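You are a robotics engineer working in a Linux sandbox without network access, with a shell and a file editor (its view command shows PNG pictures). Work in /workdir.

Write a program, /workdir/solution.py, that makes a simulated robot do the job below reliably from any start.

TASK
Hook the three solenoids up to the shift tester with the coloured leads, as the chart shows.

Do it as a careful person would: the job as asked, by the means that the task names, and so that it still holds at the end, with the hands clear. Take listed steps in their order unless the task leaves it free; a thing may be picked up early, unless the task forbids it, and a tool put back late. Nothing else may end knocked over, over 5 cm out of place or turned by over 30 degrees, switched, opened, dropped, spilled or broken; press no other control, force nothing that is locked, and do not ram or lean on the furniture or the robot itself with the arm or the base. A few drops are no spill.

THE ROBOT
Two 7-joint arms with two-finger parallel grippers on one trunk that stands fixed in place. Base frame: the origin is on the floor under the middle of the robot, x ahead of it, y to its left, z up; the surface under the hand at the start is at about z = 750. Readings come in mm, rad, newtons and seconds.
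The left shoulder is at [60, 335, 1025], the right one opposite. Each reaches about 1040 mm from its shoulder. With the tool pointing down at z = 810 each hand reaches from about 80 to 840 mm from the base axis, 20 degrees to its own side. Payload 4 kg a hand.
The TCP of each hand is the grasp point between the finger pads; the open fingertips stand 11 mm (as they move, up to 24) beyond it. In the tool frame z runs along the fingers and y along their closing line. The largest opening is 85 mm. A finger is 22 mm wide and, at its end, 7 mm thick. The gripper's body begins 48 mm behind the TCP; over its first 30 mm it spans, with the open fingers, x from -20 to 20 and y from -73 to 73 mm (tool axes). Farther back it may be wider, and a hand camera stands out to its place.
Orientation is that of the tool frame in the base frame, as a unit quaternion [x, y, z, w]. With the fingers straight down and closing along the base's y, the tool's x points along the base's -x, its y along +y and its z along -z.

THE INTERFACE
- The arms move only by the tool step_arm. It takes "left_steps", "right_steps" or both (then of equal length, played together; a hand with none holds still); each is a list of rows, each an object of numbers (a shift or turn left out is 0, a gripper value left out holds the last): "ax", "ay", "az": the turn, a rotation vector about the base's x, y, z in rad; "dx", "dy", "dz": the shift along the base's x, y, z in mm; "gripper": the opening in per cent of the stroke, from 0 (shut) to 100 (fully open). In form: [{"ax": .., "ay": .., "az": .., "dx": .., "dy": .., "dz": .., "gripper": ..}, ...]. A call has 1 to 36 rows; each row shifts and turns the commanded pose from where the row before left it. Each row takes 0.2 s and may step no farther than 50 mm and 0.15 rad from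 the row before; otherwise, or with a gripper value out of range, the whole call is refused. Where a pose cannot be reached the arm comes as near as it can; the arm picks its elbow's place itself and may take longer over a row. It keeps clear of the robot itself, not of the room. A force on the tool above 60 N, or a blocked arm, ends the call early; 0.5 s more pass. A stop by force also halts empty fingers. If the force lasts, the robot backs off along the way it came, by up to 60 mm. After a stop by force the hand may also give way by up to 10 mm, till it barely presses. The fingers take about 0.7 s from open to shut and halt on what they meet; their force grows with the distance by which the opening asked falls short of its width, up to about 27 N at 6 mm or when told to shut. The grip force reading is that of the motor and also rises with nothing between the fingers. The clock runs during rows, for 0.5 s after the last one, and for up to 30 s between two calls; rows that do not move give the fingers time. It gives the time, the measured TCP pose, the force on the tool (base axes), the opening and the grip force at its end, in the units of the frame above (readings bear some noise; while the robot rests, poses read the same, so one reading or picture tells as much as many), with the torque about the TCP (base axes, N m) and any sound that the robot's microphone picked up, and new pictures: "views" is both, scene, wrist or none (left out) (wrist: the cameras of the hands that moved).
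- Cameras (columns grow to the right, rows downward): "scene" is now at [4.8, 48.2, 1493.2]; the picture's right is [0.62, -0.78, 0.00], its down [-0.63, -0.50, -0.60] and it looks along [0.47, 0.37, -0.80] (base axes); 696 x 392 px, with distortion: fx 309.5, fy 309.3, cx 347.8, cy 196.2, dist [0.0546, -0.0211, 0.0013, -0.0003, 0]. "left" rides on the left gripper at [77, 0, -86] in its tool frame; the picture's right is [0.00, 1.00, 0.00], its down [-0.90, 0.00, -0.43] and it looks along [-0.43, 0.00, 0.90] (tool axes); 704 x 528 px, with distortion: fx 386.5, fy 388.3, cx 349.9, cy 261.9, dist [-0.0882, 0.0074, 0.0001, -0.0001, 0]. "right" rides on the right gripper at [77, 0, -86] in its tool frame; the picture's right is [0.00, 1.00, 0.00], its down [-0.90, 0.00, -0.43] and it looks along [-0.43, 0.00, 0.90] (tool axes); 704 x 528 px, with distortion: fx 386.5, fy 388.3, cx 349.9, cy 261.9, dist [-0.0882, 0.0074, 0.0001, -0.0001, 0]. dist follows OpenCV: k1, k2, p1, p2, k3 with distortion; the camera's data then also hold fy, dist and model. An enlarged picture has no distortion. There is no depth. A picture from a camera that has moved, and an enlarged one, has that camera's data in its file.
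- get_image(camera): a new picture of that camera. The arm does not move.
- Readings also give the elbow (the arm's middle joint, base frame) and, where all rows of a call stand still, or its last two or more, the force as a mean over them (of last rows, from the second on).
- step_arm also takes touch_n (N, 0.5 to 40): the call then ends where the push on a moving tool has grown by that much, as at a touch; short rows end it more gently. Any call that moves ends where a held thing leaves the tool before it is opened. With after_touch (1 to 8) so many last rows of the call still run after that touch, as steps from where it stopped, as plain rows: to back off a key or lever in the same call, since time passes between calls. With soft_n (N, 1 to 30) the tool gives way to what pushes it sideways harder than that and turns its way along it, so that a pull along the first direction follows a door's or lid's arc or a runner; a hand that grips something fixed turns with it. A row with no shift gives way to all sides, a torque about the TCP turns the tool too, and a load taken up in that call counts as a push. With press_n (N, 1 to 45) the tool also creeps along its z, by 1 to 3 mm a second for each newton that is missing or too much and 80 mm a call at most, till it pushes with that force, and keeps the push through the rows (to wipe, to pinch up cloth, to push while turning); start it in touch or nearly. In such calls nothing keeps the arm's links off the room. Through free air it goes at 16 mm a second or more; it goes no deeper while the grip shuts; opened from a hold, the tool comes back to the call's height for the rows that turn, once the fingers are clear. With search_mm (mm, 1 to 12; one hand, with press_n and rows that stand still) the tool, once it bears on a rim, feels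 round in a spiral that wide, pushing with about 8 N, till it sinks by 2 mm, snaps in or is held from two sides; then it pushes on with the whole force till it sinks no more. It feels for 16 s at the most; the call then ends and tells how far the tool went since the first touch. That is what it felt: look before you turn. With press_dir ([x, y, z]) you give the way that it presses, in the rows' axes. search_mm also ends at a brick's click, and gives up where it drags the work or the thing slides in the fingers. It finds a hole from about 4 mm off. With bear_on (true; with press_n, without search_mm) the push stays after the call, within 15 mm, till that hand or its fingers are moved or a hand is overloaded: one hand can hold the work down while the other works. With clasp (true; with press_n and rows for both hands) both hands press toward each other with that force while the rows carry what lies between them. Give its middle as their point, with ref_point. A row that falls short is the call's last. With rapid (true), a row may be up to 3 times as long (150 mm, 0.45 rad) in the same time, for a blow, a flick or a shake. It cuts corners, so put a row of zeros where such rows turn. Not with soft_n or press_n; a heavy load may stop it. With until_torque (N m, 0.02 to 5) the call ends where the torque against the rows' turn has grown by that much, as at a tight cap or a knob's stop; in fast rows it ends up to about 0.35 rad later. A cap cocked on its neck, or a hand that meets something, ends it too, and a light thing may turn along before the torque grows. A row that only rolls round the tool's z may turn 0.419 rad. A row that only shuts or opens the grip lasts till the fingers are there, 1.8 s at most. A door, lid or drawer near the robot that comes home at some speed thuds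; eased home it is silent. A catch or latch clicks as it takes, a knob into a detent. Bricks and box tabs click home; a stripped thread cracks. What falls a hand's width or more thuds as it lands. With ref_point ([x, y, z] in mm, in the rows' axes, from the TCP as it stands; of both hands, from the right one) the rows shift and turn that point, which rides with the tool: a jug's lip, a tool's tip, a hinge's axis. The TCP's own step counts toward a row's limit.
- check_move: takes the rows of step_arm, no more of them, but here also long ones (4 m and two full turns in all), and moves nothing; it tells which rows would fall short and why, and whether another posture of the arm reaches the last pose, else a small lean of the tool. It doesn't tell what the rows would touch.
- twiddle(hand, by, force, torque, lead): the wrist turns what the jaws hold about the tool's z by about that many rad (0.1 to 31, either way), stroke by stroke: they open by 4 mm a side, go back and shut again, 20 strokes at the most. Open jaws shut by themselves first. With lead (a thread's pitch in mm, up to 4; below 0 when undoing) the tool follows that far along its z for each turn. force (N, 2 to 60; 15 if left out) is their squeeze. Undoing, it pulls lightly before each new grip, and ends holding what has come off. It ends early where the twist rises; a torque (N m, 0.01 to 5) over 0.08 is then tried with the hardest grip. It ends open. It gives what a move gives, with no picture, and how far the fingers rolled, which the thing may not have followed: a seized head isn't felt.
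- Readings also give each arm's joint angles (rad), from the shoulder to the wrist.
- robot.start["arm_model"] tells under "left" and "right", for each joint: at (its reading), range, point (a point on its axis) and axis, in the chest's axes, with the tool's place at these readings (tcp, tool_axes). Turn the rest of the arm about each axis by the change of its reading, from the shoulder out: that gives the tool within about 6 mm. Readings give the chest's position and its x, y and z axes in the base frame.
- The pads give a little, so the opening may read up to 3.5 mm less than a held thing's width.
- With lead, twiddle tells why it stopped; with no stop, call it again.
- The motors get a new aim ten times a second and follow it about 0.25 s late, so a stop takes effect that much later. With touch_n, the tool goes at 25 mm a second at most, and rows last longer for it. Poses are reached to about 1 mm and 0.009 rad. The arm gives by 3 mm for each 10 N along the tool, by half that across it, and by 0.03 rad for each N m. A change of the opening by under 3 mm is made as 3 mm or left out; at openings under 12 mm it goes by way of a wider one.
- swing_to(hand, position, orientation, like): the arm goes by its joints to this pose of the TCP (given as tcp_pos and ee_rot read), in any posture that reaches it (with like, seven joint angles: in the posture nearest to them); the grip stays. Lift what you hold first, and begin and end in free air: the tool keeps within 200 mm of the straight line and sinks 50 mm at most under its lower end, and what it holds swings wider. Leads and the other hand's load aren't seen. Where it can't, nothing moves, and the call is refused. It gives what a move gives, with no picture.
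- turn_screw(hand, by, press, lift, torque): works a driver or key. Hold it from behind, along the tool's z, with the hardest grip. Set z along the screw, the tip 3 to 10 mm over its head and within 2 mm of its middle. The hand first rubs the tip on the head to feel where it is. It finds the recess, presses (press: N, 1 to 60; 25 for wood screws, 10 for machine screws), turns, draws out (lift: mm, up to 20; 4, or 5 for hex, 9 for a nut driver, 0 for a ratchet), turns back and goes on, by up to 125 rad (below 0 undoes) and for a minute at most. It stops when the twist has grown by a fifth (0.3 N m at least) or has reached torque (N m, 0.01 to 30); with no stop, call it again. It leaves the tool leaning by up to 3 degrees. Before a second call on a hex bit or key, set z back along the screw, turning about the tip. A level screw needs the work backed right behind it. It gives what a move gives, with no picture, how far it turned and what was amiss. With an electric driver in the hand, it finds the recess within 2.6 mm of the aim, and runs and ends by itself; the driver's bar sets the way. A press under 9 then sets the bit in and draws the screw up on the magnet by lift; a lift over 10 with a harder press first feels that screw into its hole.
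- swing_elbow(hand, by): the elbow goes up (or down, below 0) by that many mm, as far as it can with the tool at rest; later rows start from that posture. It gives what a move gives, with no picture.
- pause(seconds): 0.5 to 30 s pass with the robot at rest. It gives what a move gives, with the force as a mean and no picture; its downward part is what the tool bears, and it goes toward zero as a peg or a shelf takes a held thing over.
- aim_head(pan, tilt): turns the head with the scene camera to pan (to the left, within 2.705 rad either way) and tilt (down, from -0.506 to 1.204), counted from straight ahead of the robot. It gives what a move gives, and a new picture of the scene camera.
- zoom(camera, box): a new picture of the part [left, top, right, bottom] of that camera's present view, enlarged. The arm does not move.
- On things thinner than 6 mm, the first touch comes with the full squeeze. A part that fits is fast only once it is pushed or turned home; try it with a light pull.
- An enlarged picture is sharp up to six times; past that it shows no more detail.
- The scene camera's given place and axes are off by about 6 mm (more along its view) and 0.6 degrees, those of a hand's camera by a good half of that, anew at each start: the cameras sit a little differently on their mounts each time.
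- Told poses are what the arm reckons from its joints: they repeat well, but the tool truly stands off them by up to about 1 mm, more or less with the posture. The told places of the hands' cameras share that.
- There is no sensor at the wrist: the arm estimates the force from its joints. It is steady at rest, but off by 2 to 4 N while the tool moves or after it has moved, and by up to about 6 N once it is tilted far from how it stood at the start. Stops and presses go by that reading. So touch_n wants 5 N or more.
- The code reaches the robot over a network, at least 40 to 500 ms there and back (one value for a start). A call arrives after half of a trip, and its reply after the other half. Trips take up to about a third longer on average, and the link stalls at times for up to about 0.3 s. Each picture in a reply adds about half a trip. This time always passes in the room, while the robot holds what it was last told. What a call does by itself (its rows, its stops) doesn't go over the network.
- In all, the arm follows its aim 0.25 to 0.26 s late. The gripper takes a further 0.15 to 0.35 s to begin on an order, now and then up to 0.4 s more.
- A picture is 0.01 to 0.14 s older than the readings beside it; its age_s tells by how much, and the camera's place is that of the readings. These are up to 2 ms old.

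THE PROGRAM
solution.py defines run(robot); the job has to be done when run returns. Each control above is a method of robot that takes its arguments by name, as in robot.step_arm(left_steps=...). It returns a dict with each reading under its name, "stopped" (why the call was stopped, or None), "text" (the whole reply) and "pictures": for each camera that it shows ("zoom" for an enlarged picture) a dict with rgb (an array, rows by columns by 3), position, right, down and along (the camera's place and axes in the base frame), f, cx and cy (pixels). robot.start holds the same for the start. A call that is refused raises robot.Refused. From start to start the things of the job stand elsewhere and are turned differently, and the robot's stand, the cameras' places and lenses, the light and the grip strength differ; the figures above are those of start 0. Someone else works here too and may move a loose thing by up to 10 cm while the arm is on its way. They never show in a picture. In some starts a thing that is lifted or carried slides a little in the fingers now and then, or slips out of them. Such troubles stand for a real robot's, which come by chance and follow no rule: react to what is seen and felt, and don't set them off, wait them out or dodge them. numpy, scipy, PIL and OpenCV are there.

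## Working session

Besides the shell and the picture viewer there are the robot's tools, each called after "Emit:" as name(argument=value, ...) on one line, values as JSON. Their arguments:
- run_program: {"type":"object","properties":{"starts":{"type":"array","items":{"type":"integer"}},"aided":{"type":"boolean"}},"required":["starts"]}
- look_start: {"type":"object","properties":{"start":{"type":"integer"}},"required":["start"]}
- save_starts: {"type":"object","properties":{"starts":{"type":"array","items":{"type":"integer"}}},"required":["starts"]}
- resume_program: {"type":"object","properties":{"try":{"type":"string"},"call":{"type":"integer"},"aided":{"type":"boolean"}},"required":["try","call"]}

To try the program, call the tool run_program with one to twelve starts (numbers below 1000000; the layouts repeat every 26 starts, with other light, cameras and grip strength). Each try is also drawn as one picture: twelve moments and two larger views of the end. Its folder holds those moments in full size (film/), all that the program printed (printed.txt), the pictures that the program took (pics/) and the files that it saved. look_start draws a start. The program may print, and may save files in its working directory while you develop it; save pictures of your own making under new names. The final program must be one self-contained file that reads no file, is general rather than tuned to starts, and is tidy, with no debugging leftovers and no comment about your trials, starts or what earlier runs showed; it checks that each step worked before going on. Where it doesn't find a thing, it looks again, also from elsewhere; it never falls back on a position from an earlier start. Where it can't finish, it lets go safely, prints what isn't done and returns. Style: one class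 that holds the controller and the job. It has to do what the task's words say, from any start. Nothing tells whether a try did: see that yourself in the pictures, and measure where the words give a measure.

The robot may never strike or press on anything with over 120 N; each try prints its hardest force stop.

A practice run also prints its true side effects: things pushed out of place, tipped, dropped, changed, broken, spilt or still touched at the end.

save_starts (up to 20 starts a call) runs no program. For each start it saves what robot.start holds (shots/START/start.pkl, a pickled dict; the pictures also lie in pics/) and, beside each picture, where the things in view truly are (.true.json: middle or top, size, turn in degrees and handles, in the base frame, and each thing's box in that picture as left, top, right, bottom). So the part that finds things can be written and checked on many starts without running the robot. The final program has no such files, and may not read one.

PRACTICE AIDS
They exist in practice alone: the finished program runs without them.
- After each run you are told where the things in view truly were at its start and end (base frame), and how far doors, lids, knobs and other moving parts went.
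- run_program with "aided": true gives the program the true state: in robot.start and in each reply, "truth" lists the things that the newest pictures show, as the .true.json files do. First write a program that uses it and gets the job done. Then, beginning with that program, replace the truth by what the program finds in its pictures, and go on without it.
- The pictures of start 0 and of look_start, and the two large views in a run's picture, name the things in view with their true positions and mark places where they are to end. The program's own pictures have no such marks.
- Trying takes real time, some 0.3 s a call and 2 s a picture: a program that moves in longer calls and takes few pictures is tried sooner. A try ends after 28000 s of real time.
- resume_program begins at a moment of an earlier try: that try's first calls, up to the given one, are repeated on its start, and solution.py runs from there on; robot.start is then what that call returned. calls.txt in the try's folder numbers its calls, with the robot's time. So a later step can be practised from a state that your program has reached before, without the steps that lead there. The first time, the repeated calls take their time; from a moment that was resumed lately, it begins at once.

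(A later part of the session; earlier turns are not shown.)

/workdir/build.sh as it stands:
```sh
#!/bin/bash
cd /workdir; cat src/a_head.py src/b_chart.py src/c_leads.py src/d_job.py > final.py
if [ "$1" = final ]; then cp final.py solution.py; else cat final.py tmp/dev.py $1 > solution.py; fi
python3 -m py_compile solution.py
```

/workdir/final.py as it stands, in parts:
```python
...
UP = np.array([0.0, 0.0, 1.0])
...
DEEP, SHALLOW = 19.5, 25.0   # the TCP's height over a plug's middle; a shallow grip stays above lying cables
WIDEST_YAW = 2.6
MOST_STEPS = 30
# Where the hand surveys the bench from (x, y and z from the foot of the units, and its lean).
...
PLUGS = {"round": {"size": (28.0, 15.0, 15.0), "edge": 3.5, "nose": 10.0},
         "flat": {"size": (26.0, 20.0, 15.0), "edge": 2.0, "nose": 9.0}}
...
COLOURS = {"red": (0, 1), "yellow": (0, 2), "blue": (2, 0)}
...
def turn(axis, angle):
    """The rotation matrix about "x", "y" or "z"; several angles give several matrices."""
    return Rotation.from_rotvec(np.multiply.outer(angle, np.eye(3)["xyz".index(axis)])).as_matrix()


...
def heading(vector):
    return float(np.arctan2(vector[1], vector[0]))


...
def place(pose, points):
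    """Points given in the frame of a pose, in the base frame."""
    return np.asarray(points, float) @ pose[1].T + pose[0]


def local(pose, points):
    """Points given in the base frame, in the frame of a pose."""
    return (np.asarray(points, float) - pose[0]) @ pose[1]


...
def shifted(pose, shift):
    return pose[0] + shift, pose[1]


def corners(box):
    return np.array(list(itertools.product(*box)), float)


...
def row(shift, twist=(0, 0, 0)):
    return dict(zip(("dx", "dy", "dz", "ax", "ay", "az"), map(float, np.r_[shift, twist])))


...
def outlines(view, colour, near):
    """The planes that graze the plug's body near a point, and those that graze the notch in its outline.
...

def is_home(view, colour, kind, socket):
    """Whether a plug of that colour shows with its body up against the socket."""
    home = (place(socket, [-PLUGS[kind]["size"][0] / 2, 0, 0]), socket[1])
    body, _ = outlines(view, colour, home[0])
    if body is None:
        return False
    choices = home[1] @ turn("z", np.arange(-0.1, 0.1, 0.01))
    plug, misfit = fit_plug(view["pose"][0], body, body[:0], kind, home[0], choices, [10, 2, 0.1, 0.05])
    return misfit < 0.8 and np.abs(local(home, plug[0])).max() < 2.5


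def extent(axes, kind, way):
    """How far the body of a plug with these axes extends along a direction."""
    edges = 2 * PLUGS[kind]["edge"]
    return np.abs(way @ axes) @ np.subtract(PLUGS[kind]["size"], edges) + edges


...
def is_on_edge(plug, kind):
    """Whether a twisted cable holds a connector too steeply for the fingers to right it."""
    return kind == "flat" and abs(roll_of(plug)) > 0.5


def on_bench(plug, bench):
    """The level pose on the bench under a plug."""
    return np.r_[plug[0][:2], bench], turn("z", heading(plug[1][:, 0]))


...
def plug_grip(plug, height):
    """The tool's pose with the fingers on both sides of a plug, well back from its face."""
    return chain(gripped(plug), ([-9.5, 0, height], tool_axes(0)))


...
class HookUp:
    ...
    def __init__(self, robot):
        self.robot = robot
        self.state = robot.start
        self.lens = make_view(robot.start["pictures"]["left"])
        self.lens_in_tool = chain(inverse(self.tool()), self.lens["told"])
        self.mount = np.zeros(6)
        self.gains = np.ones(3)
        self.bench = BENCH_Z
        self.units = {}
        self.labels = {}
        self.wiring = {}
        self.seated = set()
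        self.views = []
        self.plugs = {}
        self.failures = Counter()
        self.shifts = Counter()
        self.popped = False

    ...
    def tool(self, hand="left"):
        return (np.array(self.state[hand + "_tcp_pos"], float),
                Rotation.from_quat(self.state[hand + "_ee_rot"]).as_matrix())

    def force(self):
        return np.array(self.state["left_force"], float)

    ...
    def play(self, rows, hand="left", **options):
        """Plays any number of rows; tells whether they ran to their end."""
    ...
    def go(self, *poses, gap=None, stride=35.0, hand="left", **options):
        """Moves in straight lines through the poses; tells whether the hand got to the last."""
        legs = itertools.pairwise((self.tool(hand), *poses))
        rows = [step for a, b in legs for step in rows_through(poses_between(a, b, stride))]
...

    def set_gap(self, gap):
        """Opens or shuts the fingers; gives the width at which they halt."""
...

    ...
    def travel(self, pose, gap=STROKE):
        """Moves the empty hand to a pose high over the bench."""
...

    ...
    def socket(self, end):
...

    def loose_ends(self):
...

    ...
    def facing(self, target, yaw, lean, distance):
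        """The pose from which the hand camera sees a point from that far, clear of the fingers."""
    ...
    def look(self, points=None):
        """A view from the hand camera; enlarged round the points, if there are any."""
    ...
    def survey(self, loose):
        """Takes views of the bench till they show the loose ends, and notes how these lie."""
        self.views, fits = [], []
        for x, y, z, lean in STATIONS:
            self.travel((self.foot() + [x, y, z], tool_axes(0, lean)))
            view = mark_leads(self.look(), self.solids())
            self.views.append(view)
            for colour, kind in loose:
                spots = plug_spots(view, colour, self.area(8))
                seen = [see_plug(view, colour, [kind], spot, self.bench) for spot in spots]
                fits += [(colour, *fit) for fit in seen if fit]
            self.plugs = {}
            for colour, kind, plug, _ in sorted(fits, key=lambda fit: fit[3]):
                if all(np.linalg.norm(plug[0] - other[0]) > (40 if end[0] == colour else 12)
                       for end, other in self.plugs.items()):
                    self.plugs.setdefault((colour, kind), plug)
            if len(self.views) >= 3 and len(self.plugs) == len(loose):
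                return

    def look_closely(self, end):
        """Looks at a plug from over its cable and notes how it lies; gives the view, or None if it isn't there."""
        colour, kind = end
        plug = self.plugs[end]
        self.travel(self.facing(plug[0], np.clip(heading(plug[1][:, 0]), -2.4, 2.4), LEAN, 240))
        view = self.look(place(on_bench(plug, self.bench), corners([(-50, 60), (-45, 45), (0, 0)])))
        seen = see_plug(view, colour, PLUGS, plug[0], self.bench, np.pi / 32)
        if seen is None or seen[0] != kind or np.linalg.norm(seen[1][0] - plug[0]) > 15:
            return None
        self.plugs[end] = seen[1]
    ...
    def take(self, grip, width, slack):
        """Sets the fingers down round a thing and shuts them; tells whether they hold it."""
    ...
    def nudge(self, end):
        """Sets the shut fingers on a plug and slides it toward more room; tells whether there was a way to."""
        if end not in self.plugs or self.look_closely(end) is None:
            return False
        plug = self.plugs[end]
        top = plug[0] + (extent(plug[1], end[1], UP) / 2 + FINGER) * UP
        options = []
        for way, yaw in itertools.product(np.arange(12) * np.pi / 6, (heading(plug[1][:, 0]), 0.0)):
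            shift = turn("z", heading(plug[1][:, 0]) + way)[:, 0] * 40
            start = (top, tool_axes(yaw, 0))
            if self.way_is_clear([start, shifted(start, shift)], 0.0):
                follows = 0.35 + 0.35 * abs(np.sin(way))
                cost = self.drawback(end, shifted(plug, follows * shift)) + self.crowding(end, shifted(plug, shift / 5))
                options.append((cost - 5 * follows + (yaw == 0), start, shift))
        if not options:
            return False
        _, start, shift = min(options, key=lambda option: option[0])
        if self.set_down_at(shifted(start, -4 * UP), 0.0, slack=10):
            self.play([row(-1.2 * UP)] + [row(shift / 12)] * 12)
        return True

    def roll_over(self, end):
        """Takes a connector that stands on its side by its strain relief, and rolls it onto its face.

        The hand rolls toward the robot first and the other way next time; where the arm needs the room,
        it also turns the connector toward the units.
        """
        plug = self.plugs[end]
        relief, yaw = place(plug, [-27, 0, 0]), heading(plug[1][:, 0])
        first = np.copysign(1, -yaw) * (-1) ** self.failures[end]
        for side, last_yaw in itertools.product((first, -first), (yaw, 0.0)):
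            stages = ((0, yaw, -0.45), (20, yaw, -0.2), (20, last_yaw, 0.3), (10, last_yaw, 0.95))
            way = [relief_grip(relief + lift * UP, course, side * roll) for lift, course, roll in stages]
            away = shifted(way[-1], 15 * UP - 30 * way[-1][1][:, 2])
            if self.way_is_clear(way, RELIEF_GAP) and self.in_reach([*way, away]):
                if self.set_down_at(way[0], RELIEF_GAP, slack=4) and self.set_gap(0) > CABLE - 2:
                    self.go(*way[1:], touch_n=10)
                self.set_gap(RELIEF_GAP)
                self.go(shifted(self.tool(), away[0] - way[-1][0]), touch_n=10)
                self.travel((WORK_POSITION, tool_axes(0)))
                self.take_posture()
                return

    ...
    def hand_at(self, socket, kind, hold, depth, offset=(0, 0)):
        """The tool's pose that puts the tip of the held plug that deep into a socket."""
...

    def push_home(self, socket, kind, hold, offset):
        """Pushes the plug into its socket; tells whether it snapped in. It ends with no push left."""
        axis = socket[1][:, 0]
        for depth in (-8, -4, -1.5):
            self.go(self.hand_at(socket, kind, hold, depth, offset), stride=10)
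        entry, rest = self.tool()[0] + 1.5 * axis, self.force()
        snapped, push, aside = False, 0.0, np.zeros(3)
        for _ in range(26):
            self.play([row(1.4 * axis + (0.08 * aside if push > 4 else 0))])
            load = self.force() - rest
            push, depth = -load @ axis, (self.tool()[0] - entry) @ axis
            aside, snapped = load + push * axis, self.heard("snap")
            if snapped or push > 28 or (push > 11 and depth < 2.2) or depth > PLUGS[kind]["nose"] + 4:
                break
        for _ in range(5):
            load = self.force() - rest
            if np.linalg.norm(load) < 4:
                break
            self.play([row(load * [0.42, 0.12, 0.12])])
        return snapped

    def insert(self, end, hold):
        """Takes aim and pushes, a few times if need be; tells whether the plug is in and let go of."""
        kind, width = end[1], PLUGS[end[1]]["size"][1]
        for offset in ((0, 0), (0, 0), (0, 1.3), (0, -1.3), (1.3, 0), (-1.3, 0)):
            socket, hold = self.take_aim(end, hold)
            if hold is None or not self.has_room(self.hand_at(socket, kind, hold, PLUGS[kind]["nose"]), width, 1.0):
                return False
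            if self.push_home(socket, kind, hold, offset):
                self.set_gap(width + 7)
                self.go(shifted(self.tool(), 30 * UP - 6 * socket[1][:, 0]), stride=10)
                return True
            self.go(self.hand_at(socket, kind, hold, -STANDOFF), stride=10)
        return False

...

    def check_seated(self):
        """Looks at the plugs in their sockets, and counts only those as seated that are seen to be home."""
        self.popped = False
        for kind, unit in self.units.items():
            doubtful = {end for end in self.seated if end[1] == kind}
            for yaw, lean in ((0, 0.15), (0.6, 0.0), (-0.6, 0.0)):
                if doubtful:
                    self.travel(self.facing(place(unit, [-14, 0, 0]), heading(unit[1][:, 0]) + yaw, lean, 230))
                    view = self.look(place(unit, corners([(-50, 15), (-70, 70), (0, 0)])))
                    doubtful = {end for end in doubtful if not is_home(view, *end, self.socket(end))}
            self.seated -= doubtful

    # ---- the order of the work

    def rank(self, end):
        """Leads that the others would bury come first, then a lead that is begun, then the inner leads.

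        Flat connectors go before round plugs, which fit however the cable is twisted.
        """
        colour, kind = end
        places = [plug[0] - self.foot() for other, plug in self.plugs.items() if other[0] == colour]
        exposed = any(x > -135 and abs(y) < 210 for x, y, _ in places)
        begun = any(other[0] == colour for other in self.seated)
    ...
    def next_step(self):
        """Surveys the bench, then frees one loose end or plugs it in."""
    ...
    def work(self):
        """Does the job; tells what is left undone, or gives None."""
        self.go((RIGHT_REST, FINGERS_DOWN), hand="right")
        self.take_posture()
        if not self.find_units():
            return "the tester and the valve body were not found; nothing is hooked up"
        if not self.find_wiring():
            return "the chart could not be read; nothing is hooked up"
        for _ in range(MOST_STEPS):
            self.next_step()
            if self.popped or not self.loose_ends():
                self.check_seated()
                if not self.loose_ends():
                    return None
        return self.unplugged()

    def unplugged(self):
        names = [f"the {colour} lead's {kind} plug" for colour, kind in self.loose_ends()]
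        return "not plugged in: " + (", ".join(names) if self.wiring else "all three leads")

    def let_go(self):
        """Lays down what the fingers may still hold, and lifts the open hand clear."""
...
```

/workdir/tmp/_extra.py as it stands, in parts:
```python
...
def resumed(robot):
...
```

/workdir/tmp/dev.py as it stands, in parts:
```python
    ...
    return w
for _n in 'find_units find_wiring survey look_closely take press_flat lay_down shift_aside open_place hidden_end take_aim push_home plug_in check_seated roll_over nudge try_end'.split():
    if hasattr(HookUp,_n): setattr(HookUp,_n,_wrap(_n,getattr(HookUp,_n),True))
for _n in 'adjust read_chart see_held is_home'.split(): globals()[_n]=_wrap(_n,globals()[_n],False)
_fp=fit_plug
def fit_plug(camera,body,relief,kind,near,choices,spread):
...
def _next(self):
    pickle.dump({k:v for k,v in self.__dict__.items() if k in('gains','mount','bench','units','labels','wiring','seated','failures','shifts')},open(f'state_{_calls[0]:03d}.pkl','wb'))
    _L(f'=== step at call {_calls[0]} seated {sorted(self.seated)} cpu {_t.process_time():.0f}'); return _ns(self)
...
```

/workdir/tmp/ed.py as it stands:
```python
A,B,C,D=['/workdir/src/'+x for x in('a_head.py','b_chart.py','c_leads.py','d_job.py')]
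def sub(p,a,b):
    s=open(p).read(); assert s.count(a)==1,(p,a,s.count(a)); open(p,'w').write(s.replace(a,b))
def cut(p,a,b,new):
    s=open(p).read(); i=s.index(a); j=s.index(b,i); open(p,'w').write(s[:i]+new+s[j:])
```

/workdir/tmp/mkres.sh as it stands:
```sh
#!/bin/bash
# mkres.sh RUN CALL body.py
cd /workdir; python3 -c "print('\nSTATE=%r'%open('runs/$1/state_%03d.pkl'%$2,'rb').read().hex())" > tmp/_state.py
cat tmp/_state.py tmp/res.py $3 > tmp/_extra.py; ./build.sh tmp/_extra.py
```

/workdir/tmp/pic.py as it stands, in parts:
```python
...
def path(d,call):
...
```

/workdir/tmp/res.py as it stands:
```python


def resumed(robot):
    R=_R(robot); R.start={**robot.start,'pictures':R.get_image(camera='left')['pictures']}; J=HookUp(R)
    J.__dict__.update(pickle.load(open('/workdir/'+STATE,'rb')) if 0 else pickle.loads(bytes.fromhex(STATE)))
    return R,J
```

View /workdir/tmp/v.png

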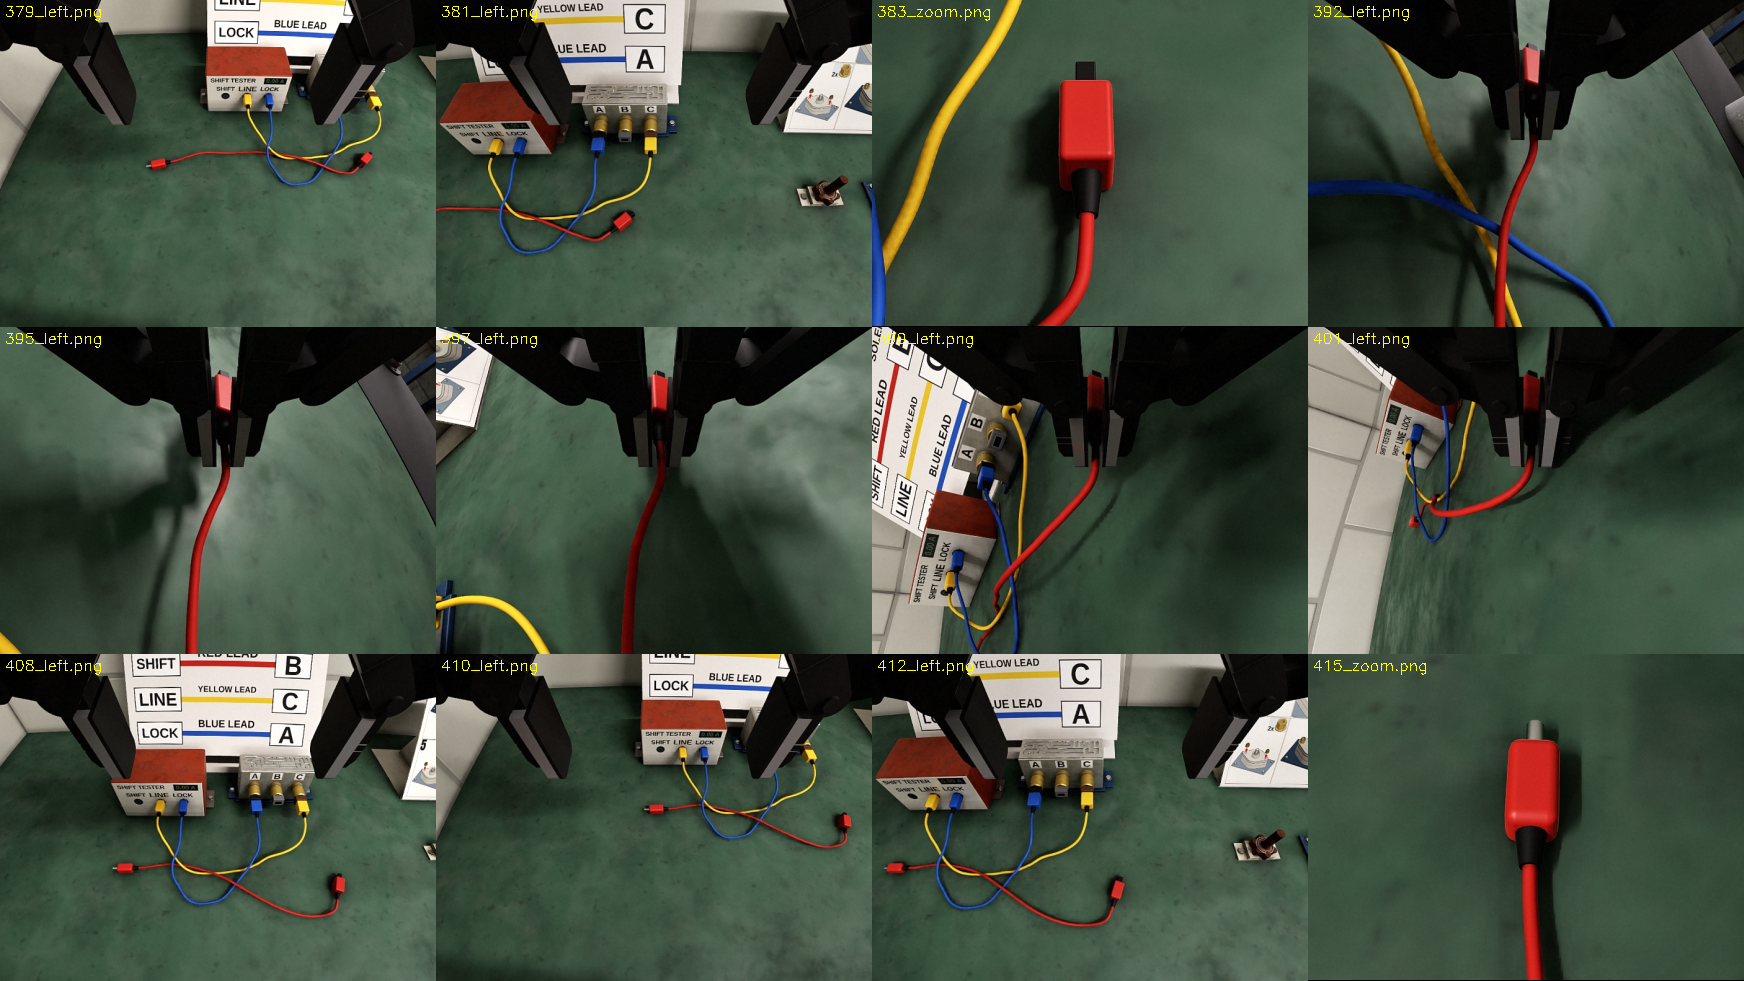

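```bash
cd /workdir && python3 - <<'E'
import sys; sys.path.insert(0,'tmp')
from ed import *
sub(D,'''            if len(self.views) >= 3 and len(self.plugs) == len(loose):
                return
''','''            if len(self.views) >= 3 and len(self.plugs) == len(loose):
                break
        for colour in COLOURS:
            self.tell_apart((colour, "flat"), (colour, "round"))

    def tell_apart(self, flat, other):
        """From afar a connector on its side looks like a round plug; a close look shows if they are mixed up."""
        if {flat, other} <= set(self.plugs) and is_on_edge(self.plugs[flat], "flat") and not self.look_closely(flat):
            self.plugs[flat], self.plugs[other] = self.plugs[other], on_bench(self.plugs[flat], self.bench + 7.5)
            if not self.look_closely(flat):
                del self.plugs[flat], self.plugs[other]
''')
sub(D,'''        for side, last_yaw in itertools.product((first, -first), (yaw, 0.0)):
            stages = ((0, yaw, -0.45), (20, yaw, -0.2), (20, last_yaw, 0.3), (10, last_yaw, 0.95))
''','''        for last_yaw, side in itertools.product((yaw, yaw / 3, 0.0), (first, -first)):
            stages = ((0, yaw, -0.45), (20, yaw, 0.45), (20, last_yaw, 0.95), (10, last_yaw, 0.95))
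''')
sub(D,'''        it also turns the connector toward the units.
''','''        it also turns the connector toward the units, but late: a bend in the cable holds the roll it was made at.
''')
E
sed -n '270,300p' runs/030_start110/calls.txt | tr '\n' ';'
```

```text
270 413.4 s step_arm;271 414.2 s step_arm;272 414.9 s step_arm;273 415.7 s step_arm;274 416.5 s step_arm;275 417.2 s step_arm;276 418.0 s step_arm;277 419.3 s step_arm;278 420.9 s step_arm;279 422.1 s step_arm;280 424.6 s step_arm;281 424.6 s get_image;282 426.9 s step_arm;283 427.0 s get_image;284 430.2 s step_arm;285 430.3 s get_image;286 433.4 s step_arm;287 433.4 s zoom;288 435.9 s step_arm;289 437.1 s step_arm;290 440.0 s step_arm;291 441.8 s step_arm;292 444.9 s step_arm;293 446.3 s step_arm;294 448.8 s step_arm;295 448.9 s get_image;296 451.1 s step_arm;297 451.2 s get_image;298 454.4 s step_arm;299 454.5 s get_image;300 457.6 s step_arm;
```

```bash
cd /workdir && cat > tmp/x10.py <<'E'
def run(robot):
    R,J=resumed(robot)
    for _ in range(4):
        J.check_seated()
        if not J.loose_ends(): break
        J.next_step()
    print(J.loose_ends())
E
tmp/mkres.sh 030_start110 0 tmp/x10.py
```

```text
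(no output)
```

Emit:
resume_program(try="runs/030_start110", call=314, aided=true)

```text
start 110: the program ran to its end; ended at 715 s after 125 calls; force stops 0; side effects: hook yellow lead is still touched; hook blue lead is still touched; picture: runs/040_start110/film.png
truly, at the start (base frame, mm): red test lead middle [600.0, 256.0, 754.0]; red round-pin plug middle [633.0, 459.0, 757.0], turned -16.0 degrees; red flat connector middle [592.0, 48.0, 757.0], turned 174.0 degrees; yellow test lead middle [609.0, 343.0, 753.0]; yellow round-pin plug middle [581.0, 551.0, 757.0], turned 7.0 degrees; yellow flat connector middle [635.0, 135.0, 757.0], turned -174.0 degrees; blue test lead middle [529.0, 298.0, 753.0]; blue round-pin plug middle [522.0, 508.0, 757.0], turned 2.0 degrees; blue flat connector middle [536.0, 87.0, 757.0], turned -178.0 degrees; scrap tray middle [570.0, -510.0, 766.0], turned -90.0 degrees; pump cover middle [550.0, -310.0, 799.0], turned -90.0 degrees; new rotor middle [550.0, -310.0, 796.0], turned -90.0 degrees; flange nut middle [550.0, -260.0, 801.0], turned -90.0 degrees; leaflet middle [809.0, -310.0, 883.0], turned -90.0 degrees; scored rotor middle [570.0, -130.0, 787.0], turned -90.0 degrees
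truly, at the end (base frame, mm): red test lead middle [505.0, 317.0, 765.0]; red round-pin plug middle [547.0, 459.0, 757.0], turned -70.0 degrees; red flat connector middle [645.0, 215.0, 798.0], turned -91.0 degrees; yellow test lead middle [538.0, 375.0, 763.0]; yellow round-pin plug middle [642.0, 446.0, 798.0], turned -92.0 degrees; yellow flat connector middle [598.0, 219.0, 757.0], turned -105.0 degrees; blue test lead middle [532.0, 415.0, 772.0]; blue round-pin plug middle [643.0, 401.0, 799.0], turned -92.0 degrees; blue flat connector middle [552.0, 278.0, 757.0], turned -127.0 degrees; pump cover middle [550.0, -310.0, 799.0], turned -90.0 degrees; new rotor middle [550.0, -310.0, 796.0], turned -90.0 degrees; flange nut middle [550.0, -260.0, 801.0], turned -90.0 degrees; hook-up chart middle [875.0, 341.0, 908.0], turned -89.0 degrees; scrap tray middle [570.0, -510.0, 766.0], turned -90.0 degrees
[('blue', 'flat'), ('red', 'round'), ('yellow', 'flat'), ('yellow', 'round')]
```

```bash
cd /workdir && cut -c1-210 runs/040_start110/log.txt | grep -v "get_image" | head -175
```

```text
> check_seated  
  #2 488s p[634.3, 445.8, 929.5] F[-1.0, 0.9, -1.9] w84.8/0.1 
  #3 zoom 
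      T red round-pin plug [556.0, 420.0, 758.0] -69.0 88 
      T red flat connector [645.0, 215.0, 797.0] -90.0 93 
      T yellow round-pin plug [644.0, 446.0, 797.0] -92.0 93 
      T yellow flat connector [643.0, 173.0, 798.0] -97.0 91 
      T blue round-pin plug [645.0, 400.0, 798.0] -90.0 89 
      T blue flat connector [645.0, 260.0, 798.0] -90.0 90
    fit <[-0.2, -0.4, -0.0] ypr[0.02, 0.0, 0.0]> 0.151
  < is_home True 
    fit <[-2.6, 0.6, -0.0] ypr[-0.04, 0.0, 0.0]> 0.05
  < is_home False 
  #4 490s p[653.6, 449.4, 932.2] F[-1.2, 2.3, -2.8] w84.8/0.0 
  #5 zoom 
      T red round-pin plug [556.0, 420.0, 758.0] -69.0 88 
      T red flat connector [645.0, 215.0, 797.0] -90.0 93 
      T yellow round-pin plug [644.0, 446.0, 797.0] -92.0 93 
      T yellow flat connector [643.0, 173.0, 798.0] -97.0 91 
      T blue round-pin plug [645.0, 400.0, 798.0] -90.0 89 
      T blue flat connector [645.0, 260.0, 798.0] -90.0 90
    fit <[-2.1, 0.5, -0.0] ypr[-0.04, 0.0, 0.0]> 0.071
  < is_home True 
  #6 492s p[633.6, 214.5, 931.6] F[-1.2, 0.2, -1.8] w84.8/0.1 
  #7 zoom 
      T red round-pin plug [556.0, 420.0, 758.0] -69.0 88 
      T red flat connector [645.0, 215.0, 797.0] -90.0 93 
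      T yellow round-pin plug [644.0, 446.0, 797.0] -92.0 93 
      T yellow flat connector [643.0, 173.0, 798.0] -97.0 91 
      T blue round-pin plug [645.0, 400.0, 798.0] -90.0 89 
      T blue flat connector [645.0, 260.0, 798.0] -90.0 90
    fit <[-1.8, 2.3, 0.0] ypr[-0.1, 0.0, 0.0]> 0.075
  < is_home True 
    fit <[-0.2, -0.1, -0.0] ypr[0.0, 0.0, 0.0]> 0.035
  < is_home True 
    fit <[0.4, -0.1, 0.0] ypr[0.0, 0.0, 0.0]> 0.036
  < is_home True 
< check_seated None 
=== step at call 7 seated [('blue', 'flat'), ('blue', 'round'), ('red', 'flat'), ('yellow', 'flat'), ('yellow', 'round')] cpu 2
> survey  
  #8 495s p[438.9, 329.8, 1088.7] F[-1.6, -0.6, -2.5] w84.8/0.1 
  #10 498s p[359.3, 500.9, 1079.1] F[0.4, -2.7, -1.1] w84.8/0.0 
  #12 501s p[489.4, 159.6, 1059.2] F[-1.5, 0.5, -2.4] w84.8/0.1 
< survey view view view {('red', 'round'):<[556.6, 418.8, 756.6] ypr[0.38, 0.0, 0.0]>} 
> try_end (red, round) <[556.6, 418.8, 756.6] ypr[0.38, 0.0, 0.0]>
  > look_closely (red, round) 
    #14 504s p[527.9, 407.7, 897.6] F[-1.0, -0.3, -3.7] w84.8/0.1 
    #15 zoom 
      T red round-pin plug [556.0, 420.0, 758.0] -69.0 88 
      T red flat connector [645.0, 215.0, 797.0] -90.0 93 
      T yellow round-pin plug [644.0, 446.0, 797.0] -92.0 93 
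      T yellow flat connector [643.0, 173.0, 798.0] -97.0 91 
      T blue round-pin plug [645.0, 400.0, 798.0] -90.0 89 
      T blue flat connector [645.0, 260.0, 798.0] -90.0 90
  < look_closely view <[555.9, 420.0, 756.6] ypr[0.34, 0.0, 0.0]> crowd 8
< try_end False <[555.9, 420.0, 756.6] ypr[0.34, 0.0, 0.0]> crowd 8
> nudge (red, round) <[555.9, 420.0, 756.6] ypr[0.34, 0.0, 0.0]>
  > look_closely (red, round) 
    #16 506s p[527.7, 408.9, 897.8] F[-2.3, 1.3, -2.7] w84.8/0.1 
    #17 zoom 
      T red round-pin plug [556.0, 420.0, 758.0] -69.0 88 
      T red flat connector [645.0, 215.0, 797.0] -90.0 93 
      T yellow round-pin plug [644.0, 446.0, 797.0] -92.0 93 
      T yellow flat connector [643.0, 173.0, 798.0] -97.0 91 
      T blue round-pin plug [645.0, 400.0, 798.0] -90.0 89 
      T blue flat connector [645.0, 260.0, 798.0] -90.0 90
  < look_closely view <[556.3, 419.7, 756.6] ypr[0.36, 0.0, 0.0]> crowd 7
  #18 509s p[556.0, 420.5, 898.5] F[-2.0, 0.3, -1.8] w0.0/30.8 
  #19 510s p[556.0, 418.7, 849.1] F[-1.1, 1.0, -2.5] w0.0/30.2 
  #20 513s p[556.4, 419.9, 795.2] F[-0.6, 1.7, 0.0] w0.0/30.1 
  #21 514s p[556.6, 420.5, 788.8] F[-0.8, -0.2, -0.1] w0.0/30.6 stopped in row 6 (left hand): the force on the tool changed by as much as was asked; the commanded pose now li
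  #22 518s p[531.9, 444.0, 790.1] F[11.0, -2.4, -1.2] w0.0/30.7 
< nudge True 
> check_seated  
  #23 519s p[524.9, 446.2, 885.7] F[-2.0, 0.6, -3.0] w0.0/30.4 
  #24 521s p[635.4, 443.3, 931.8] F[-1.9, 0.0, -3.7] w85.1/0.0 
  #25 zoom 
      T red round-pin plug [562.0, 437.0, 758.0] -67.0 87 
      T red flat connector [645.0, 215.0, 797.0] -90.0 93 
      T yellow round-pin plug [642.0, 446.0, 798.0] -92.0 89 
      T yellow flat connector [643.0, 173.0, 798.0] -98.0 91 
      T blue round-pin plug [645.0, 400.0, 798.0] -90.0 89 
      T blue flat connector [645.0, 260.0, 798.0] -90.0 90
    fit <[0.2, -0.2, -0.0] ypr[0.03, 0.0, 0.0]> 0.15
  < is_home True 
    fit <[-2.9, 0.8, -0.0] ypr[-0.05, 0.0, 0.0]> 0.046
  < is_home False 
  #26 523s p[652.9, 450.5, 931.4] F[-1.1, -1.1, -1.7] w85.1/0.1 
  #27 zoom 
      T red round-pin plug [562.0, 437.0, 758.0] -67.0 87 
      T red flat connector [645.0, 215.0, 797.0] -90.0 93 
      T yellow round-pin plug [642.0, 446.0, 798.0] -92.0 89 
      T yellow flat connector [643.0, 173.0, 798.0] -98.0 91 
      T blue round-pin plug [645.0, 400.0, 798.0] -90.0 89 
      T blue flat connector [645.0, 260.0, 798.0] -90.0 90
    fit <[-2.9, 0.7, -0.0] ypr[-0.04, 0.0, 0.0]> 0.078
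  < is_home False 
  #28 526s p[653.5, 439.8, 930.8] F[-0.7, 0.3, -2.0] w85.1/0.0 
  #29 zoom 
      T red round-pin plug [562.0, 437.0, 758.0] -67.0 87 
      T red flat connector [645.0, 215.0, 797.0] -90.0 93 
      T yellow round-pin plug [642.0, 446.0, 798.0] -92.0 89 
      T yellow flat connector [643.0, 173.0, 798.0] -98.0 91 
      T blue round-pin plug [645.0, 400.0, 798.0] -90.0 89 
      T blue flat connector [645.0, 260.0, 798.0] -90.0 90
    fit <[-3.1, 0.7, 0.0] ypr[-0.03, 0.0, 0.0]> 0.099
  < is_home False 
  #30 528s p[633.3, 214.0, 931.9] F[-1.3, -0.8, -4.4] w85.1/0.0 
  #31 zoom 
      T red round-pin plug [562.0, 437.0, 758.0] -67.0 87 
      T red flat connector [645.0, 215.0, 797.0] -90.0 93 
      T yellow round-pin plug [642.0, 446.0, 798.0] -92.0 89 
      T yellow flat connector [643.0, 173.0, 798.0] -98.0 91 
      T blue round-pin plug [645.0, 400.0, 798.0] -90.0 89 
      T blue flat connector [645.0, 260.0, 798.0] -90.0 90
    fit <[-1.3, 3.0, 0.0] ypr[-0.1, 0.0, 0.0]> 0.214
  < is_home False 
    fit <[0.4, 0.1, -0.0] ypr[0.0, 0.0, 0.0]> 0.03
  < is_home True 
    fit <[0.9, 0.2, 0.0] ypr[0.0, 0.0, 0.0]> 0.034
  < is_home True 
  #32 531s p[652.3, 220.3, 931.5] F[-0.7, 0.9, -2.2] w85.1/0.1 
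  #33 zoom 
      T red round-pin plug [562.0, 437.0, 758.0] -67.0 87 
      T red flat connector [645.0, 215.0, 797.0] -90.0 93 
      T yellow round-pin plug [642.0, 446.0, 798.0] -92.0 89 
      T yellow flat connector [643.0, 173.0, 798.0] -98.0 91 
      T blue round-pin plug [645.0, 400.0, 798.0] -90.0 89 
      T blue flat connector [645.0, 260.0, 798.0] -90.0 90
    fit <[-1.7, 2.5, -0.0] ypr[-0.1, 0.0, 0.0]> 0.208
  < is_home True 
< check_seated None 
=== step at call 33 seated [('blue', 'flat'), ('blue', 'round'), ('red', 'flat'), ('yellow', 'flat')] cpu 6
> survey  
  #34 534s p[438.6, 330.3, 1089.0] F[-0.1, 0.7, -2.5] w85.1/0.1 
  #36 536s p[359.6, 499.9, 1079.0] F[-2.8, -1.3, -3.6] w85.1/0.1 
  #38 540s p[488.7, 160.2, 1059.2] F[-0.7, 1.4, -3.4] w85.1/0.1 
  #40 544s p[528.8, 580.2, 1039.9] F[-1.0, -0.2, -3.3] w85.1/0.0 
  #42 548s p[329.0, 139.9, 1079.0] F[-1.7, 1.7, -2.7] w85.1/0.0 
  #44 551s p[449.0, 220.4, 919.0] F[-1.8, -1.8, -2.9] w85.1/0.1 
  #46 556s p[258.6, 389.3, 1080.2] F[1.0, -0.1, -1.6] w85.1/0.1  [ 0.25 -0.29  0.38  1.97 -3.04 -1.44  0.1 ]
< survey view view view view view view view {('red', 'round'):<[561.8, 436.3, 756.6] ypr[0.38, 0.0, 0.0]>} 
> try_end (red, round) <[561.8, 436.3, 756.6] ypr[0.38, 0.0, 0.0]>
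  > look_closely (red, round) 
    #48 561s p[534.2, 423.6, 896.2] F[-2.3, -0.7, -2.6] w85.1/0.0 
    #49 zoom 
      T red round-pin plug [562.0, 437.0, 758.0] -67.0 87 
      T red flat connector [645.0, 215.0, 797.0] -90.0 93 
      T yellow round-pin plug [642.0, 446.0, 798.0] -92.0 89 
      T yellow flat connector [643.0, 173.0, 798.0] -98.0 91 
      T blue round-pin plug [645.0, 400.0, 798.0] -90.0 89 
      T blue flat connector [645.0, 260.0, 798.0] -90.0 90
  < look_closely view <[562.4, 437.0, 756.6] ypr[0.38, 0.0, 0.0]> crowd 9
< try_end False <[562.4, 437.0, 756.6] ypr[0.38, 0.0, 0.0]> crowd 9
> nudge (yellow, round) None
< nudge False 
> shift_aside (yellow, round) None
  > hidden_end (yellow, round) 
  < hidden_end <[543.0, 439.0, 751.4] ypr[0.0, 0.0, 0.0]> 
  #50 check_move
  > open_place (yellow, round) <[543.0, 439.0, 751.4] ypr[0.0, 0.0, 0.0]> <[548.6, 375.8, 773.1] ypr[-1.325, 0.0, 3.142]> 
  < open_place <[505.3, 400.8, 773.1] ypr[-1.325, 0.0, 3.142]> 
  > take <[548.6, 375.8, 769.6] ypr[-1.325, 0.0, 3.142]> 4.50 
    #51 570s p[548.3, 376.6, 885.4] F[-1.6, 0.4, -1.0] w14.5/0.0 
    #52 571s p[547.8, 376.1, 834.5] F[-2.5, 1.0, -0.6] w14.5/0.1 
    #53 574s p[549.4, 375.5, 780.7] F[-0.2, 1.9, -0.2] w14.5/0.1 
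    #54 576s p[548.7, 375.8, 774.3] F[-1.1, 1.1, -0.5] w14.5/0.0 stopped in row 6 (left hand): the force on the tool changed by as much as was asked; the commanded pose now li
    #55 577s p[548.8, 375.8, 774.3] F[-0.6, 0.9, -1.1] w2.3/37.6 
  < take True 
  #56 580s p[548.6, 375.4, 813.4] F[-0.8, -0.3, -5.4] w2.3/37.3 
  #57 582s p[505.7, 401.3, 813.1] F[1.3, -0.9, -3.6] w2.3/37.8  heard: pop
  > lay_down <[505.7, 401.3, 775.1] ypr[-1.323, 0.003, -3.134]> 4.50 
    #58 584s p[505.4, 401.1, 776.4] F[1.3, 3.3, -1.3] w2.3/38.1 
    #59 586s p[505.6, 401.1, 776.6] F[1.0, 3.2, -1.4] w29.0/0.0 
  < lay_down None 
```

```bash
cd /workdir && python3 - <<'E'
import glob,re,numpy as np
R=[]
for f in sorted(glob.glob('runs/0[12]*/log.txt')):
    L=open(f).read().split('\n')
    for a,b in zip(L,L[1:]):
        if '< is_home' in b and 'fit <' in a:
            v=[float(x) for x in re.findall(r'-?\d+\.?\d*(?:e-?\d+)?',a)]
            R.append((f[5:18],v[0],v[1],v[3],v[-1],'True' in b))
A=np.array([r[1:5] for r in R]); print(len(A)); print(np.percentile(A,[0,1,5,50,95,99,100],axis=0).round(2))
for r in R:
    if np.hypot(r[1],r[2])>1.0 or r[4]>0.4: print(r)
E
```

```text
296
[[-0.9  -0.9  -0.03  0.03]
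 [-0.7  -0.8  -0.02  0.03]
 [-0.3  -0.5  -0.01  0.03]
 [ 0.25 -0.1   0.    0.05]
 [ 0.72  0.3   0.01  0.12]
 [ 1.01  0.5   0.02  0.15]
 [ 1.4   0.6   0.02  0.16]]
('016_start0/lo', 1.4, -0.3, -0.01, 0.051, True)
('016_start0/lo', 1.4, -0.2, 0.0, 0.045, True)
('016_start0/lo', 1.1, -0.5, 0.01, 0.038, True)
('016_start28/l', 1.0, -0.2, -0.01, 0.055, True)
('016_start5/lo', 0.9, 0.5, -0.01, 0.092, True)
```

```bash
cd /workdir && python3 - <<'E'
import sys; sys.path.insert(0,'tmp')
from ed import *
cut(C,'def is_home(','def extent(','''def stands_out(view, colour, kind, socket):
    """How far the plug of that colour is from home in a socket; endless if it doesn't show there."""
    home = (place(socket, [-PLUGS[kind]["size"][0] / 2, 0, 0]), socket[1])
    body, _ = outlines(view, colour, home[0])
    if body is None:
        return np.inf
    choices = home[1] @ turn("z", np.arange(-0.2, 0.2, 0.01))
    plug, misfit = fit_plug(view["pose"][0], body, body[:0], kind, home[0], choices, [10, 2, 0.1, 0.05])
    deeper, aside, _ = local(home, plug[0])
    return np.hypot(min(deeper, 0), aside) if misfit < 0.8 and deeper < 2.5 else np.inf


''')
sub(A,'''WIDEST_YAW = 2.6
''','''SNUG = 1.2                   # a plug that is home shows within this of its place
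WIDEST_YAW = 2.6
''')
sub(D,'''        self.seated = set()
''','''        self.seated = set()
        self.proud = {}
        self.pressed = set()
''')
sub(D,'''    def push_home(self, socket, kind, hold, offset):
        """Pushes the plug into its socket; tells whether it snapped in. It ends with no push left."""
        axis = socket[1][:, 0]
        for depth in (-8, -4, -1.5):
            self.go(self.hand_at(socket, kind, hold, depth, offset), stride=10)
        entry, rest = self.tool()[0] + 1.5 * axis, self.force()
''','''    def push_home(self, socket, kind, depth):
        """Pushes the held plug on from that depth; tells whether it snapped in. It ends with no push left."""
        axis = socket[1][:, 0]
        entry, rest = self.tool()[0] - depth * axis, self.force()
''')
sub(D,'''    def insert(self, end, hold):
''','''    def leave(self, socket, width):
        """Lets go of a plug in its socket."""
        self.set_gap(width + 7)
        self.go(shifted(self.tool(), 30 * UP - 6 * socket[1][:, 0]), stride=10)

    def insert(self, end, hold):
''')
sub(D,'''            if self.push_home(socket, kind, hold, offset):
                self.set_gap(width + 7)
                self.go(shifted(self.tool(), 30 * UP - 6 * socket[1][:, 0]), stride=10)
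                return True
''','''            for depth in (-8, -4, -1.5):
                self.go(self.hand_at(socket, kind, hold, depth, offset), stride=10)
            if self.push_home(socket, kind, depth):
                self.leave(socket, width)
                return True
''')
cut(D,'    def check_seated(self):','    # ---- the order of the work','''    def check_seated(self):
        """Looks at the plugs in their sockets, and notes which have come out and which stand proud."""
        self.popped = False
        out = dict.fromkeys(self.seated, np.inf)
        for (kind, unit), (yaw, lean) in itertools.product(self.units.items(), ((0, 0.15), (0.6, 0), (-0.6, 0))):
            doubtful = [end for end in out if end[1] == kind and out[end] > SNUG]
            if doubtful:
                self.travel(self.facing(place(unit, [-14, 0, 0]), heading(unit[1][:, 0]) + yaw, lean, 230))
                view = self.look(place(unit, corners([(-50, 15), (-70, 70), (0, 0)])))
                out.update({end: min(out[end], stands_out(view, *end, self.socket(end))) for end in doubtful})
        self.seated = {end for end in out if out[end] < PLUGS[end[1]]["nose"]}
        self.proud = {end: out[end] for end in self.seated if out[end] > SNUG + 0.8 * (end in self.pressed)}

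    def press_back(self, end, out):
        """Takes a plug that a tug on its cable has left proud of its socket, and pushes it home again."""
        socket, (length, width, _) = self.socket(end), PLUGS[end[1]]["size"]
        if self.take(plug_grip((place(socket, [-length / 2 - out, 0, 0]), socket[1]), SHALLOW), width, slack=4):
            self.push_home(socket, end[1], PLUGS[end[1]]["nose"] - out)
            self.pressed.add(end)
        self.leave(socket, width)

''')
sub(D,'''            self.next_step()
            if self.popped or not self.loose_ends():
                self.check_seated()
                if not self.loose_ends():
                    return None
''','''            if self.loose_ends():
                self.next_step()
            else:
                for end, out in self.proud.items():
                    self.press_back(end, out)
            if self.popped or not self.loose_ends():
                self.check_seated()
                if not self.loose_ends() and not self.proud:
                    return None
''')
sub(D,'''for colour, kind in self.loose_ends()]
        return "not plugged in: "''','''for colour, kind in [*self.loose_ends(), *self.proud]]
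        return "not plugged home: "''')
sub(D,'''            self.play([row(-1.2 * UP)] + [row(shift / 12)] * 12)
''','''            self.play([row(-1.2 * UP)])
            self.play([row(shift / 12)] * 12, touch_n=7)
''')
E
sed -i "s/see_held is_home/see_held stands_out/; s/roll_over nudge try_end/roll_over nudge try_end press_back/; s/'seated','failures'/'seated','proud','pressed','failures'/" tmp/dev.py
cat > tmp/x11.py <<'E'
def run(robot):
    R,J=resumed(robot)
    J.check_seated(); print(J.proud)
    J.go=(lambda g: lambda *p,**k: True if k.get('hand')=='right' else g(*p,**k))(J.go)
    J.find_units=J.find_wiring=lambda: True
    print(J.work()); J.let_go()
E
tmp/mkres.sh 030_start110 0 tmp/x11.py
```

```text
(no output)
```

Emit:
resume_program(try="runs/030_start110", call=314, aided=true)

```text
start 110: the program ran to its end; ended at 733 s after 182 calls; force stops 0; side effects: none; picture: runs/041_start110/film.png
truly, at the start (base frame, mm): red test lead middle [600.0, 256.0, 754.0]; red round-pin plug middle [633.0, 459.0, 757.0], turned -16.0 degrees; red flat connector middle [592.0, 48.0, 757.0], turned 174.0 degrees; yellow test lead middle [609.0, 343.0, 753.0]; yellow round-pin plug middle [581.0, 551.0, 757.0], turned 7.0 degrees; yellow flat connector middle [635.0, 135.0, 757.0], turned -174.0 degrees; blue test lead middle [529.0, 298.0, 753.0]; blue round-pin plug middle [522.0, 508.0, 757.0], turned 2.0 degrees; blue flat connector middle [536.0, 87.0, 757.0], turned -178.0 degrees; scrap tray middle [570.0, -510.0, 766.0], turned -90.0 degrees; pump cover middle [550.0, -310.0, 799.0], turned -90.0 degrees; new rotor middle [550.0, -310.0, 796.0], turned -90.0 degrees; flange nut middle [550.0, -260.0, 801.0], turned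 -90.0 degrees; leaflet middle [809.0, -310.0, 883.0], turned -90.0 degrees; scored rotor middle [570.0, -130.0, 787.0], turned -90.0 degrees
truly, at the end (base frame, mm): red test lead middle [558.0, 355.0, 778.0]; red round-pin plug middle [645.0, 490.0, 798.0], turned -90.0 degrees; red flat connector middle [645.0, 215.0, 797.0], turned -90.0 degrees; yellow test lead middle [569.0, 322.0, 772.0]; yellow round-pin plug middle [645.0, 445.0, 798.0], turned -90.0 degrees; yellow flat connector middle [645.0, 170.0, 798.0], turned -90.0 degrees; blue test lead middle [540.0, 342.0, 773.0]; blue round-pin plug middle [645.0, 401.0, 798.0], turned -91.0 degrees; blue flat connector middle [645.0, 260.0, 798.0], turned -90.0 degrees; hook-up chart middle [875.0, 341.0, 908.0], turned -89.0 degrees; pump cover middle [550.0, -310.0, 799.0], turned -90.0 degrees; new rotor middle [550.0, -310.0, 796.0], turned -90.0 degrees; flange nut middle [550.0, -260.0, 801.0], turned -90.0 degrees; scored rotor middle [570.0, -130.0, 787.0], turned -90.0 degrees; scrap tray middle [570.0, -510.0, 766.0], turned -90.0 degrees
{('yellow', 'round'): np.float64(2.041732315214955), ('yellow', 'flat'): np.float64(2.6781292036952555)}
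None
```

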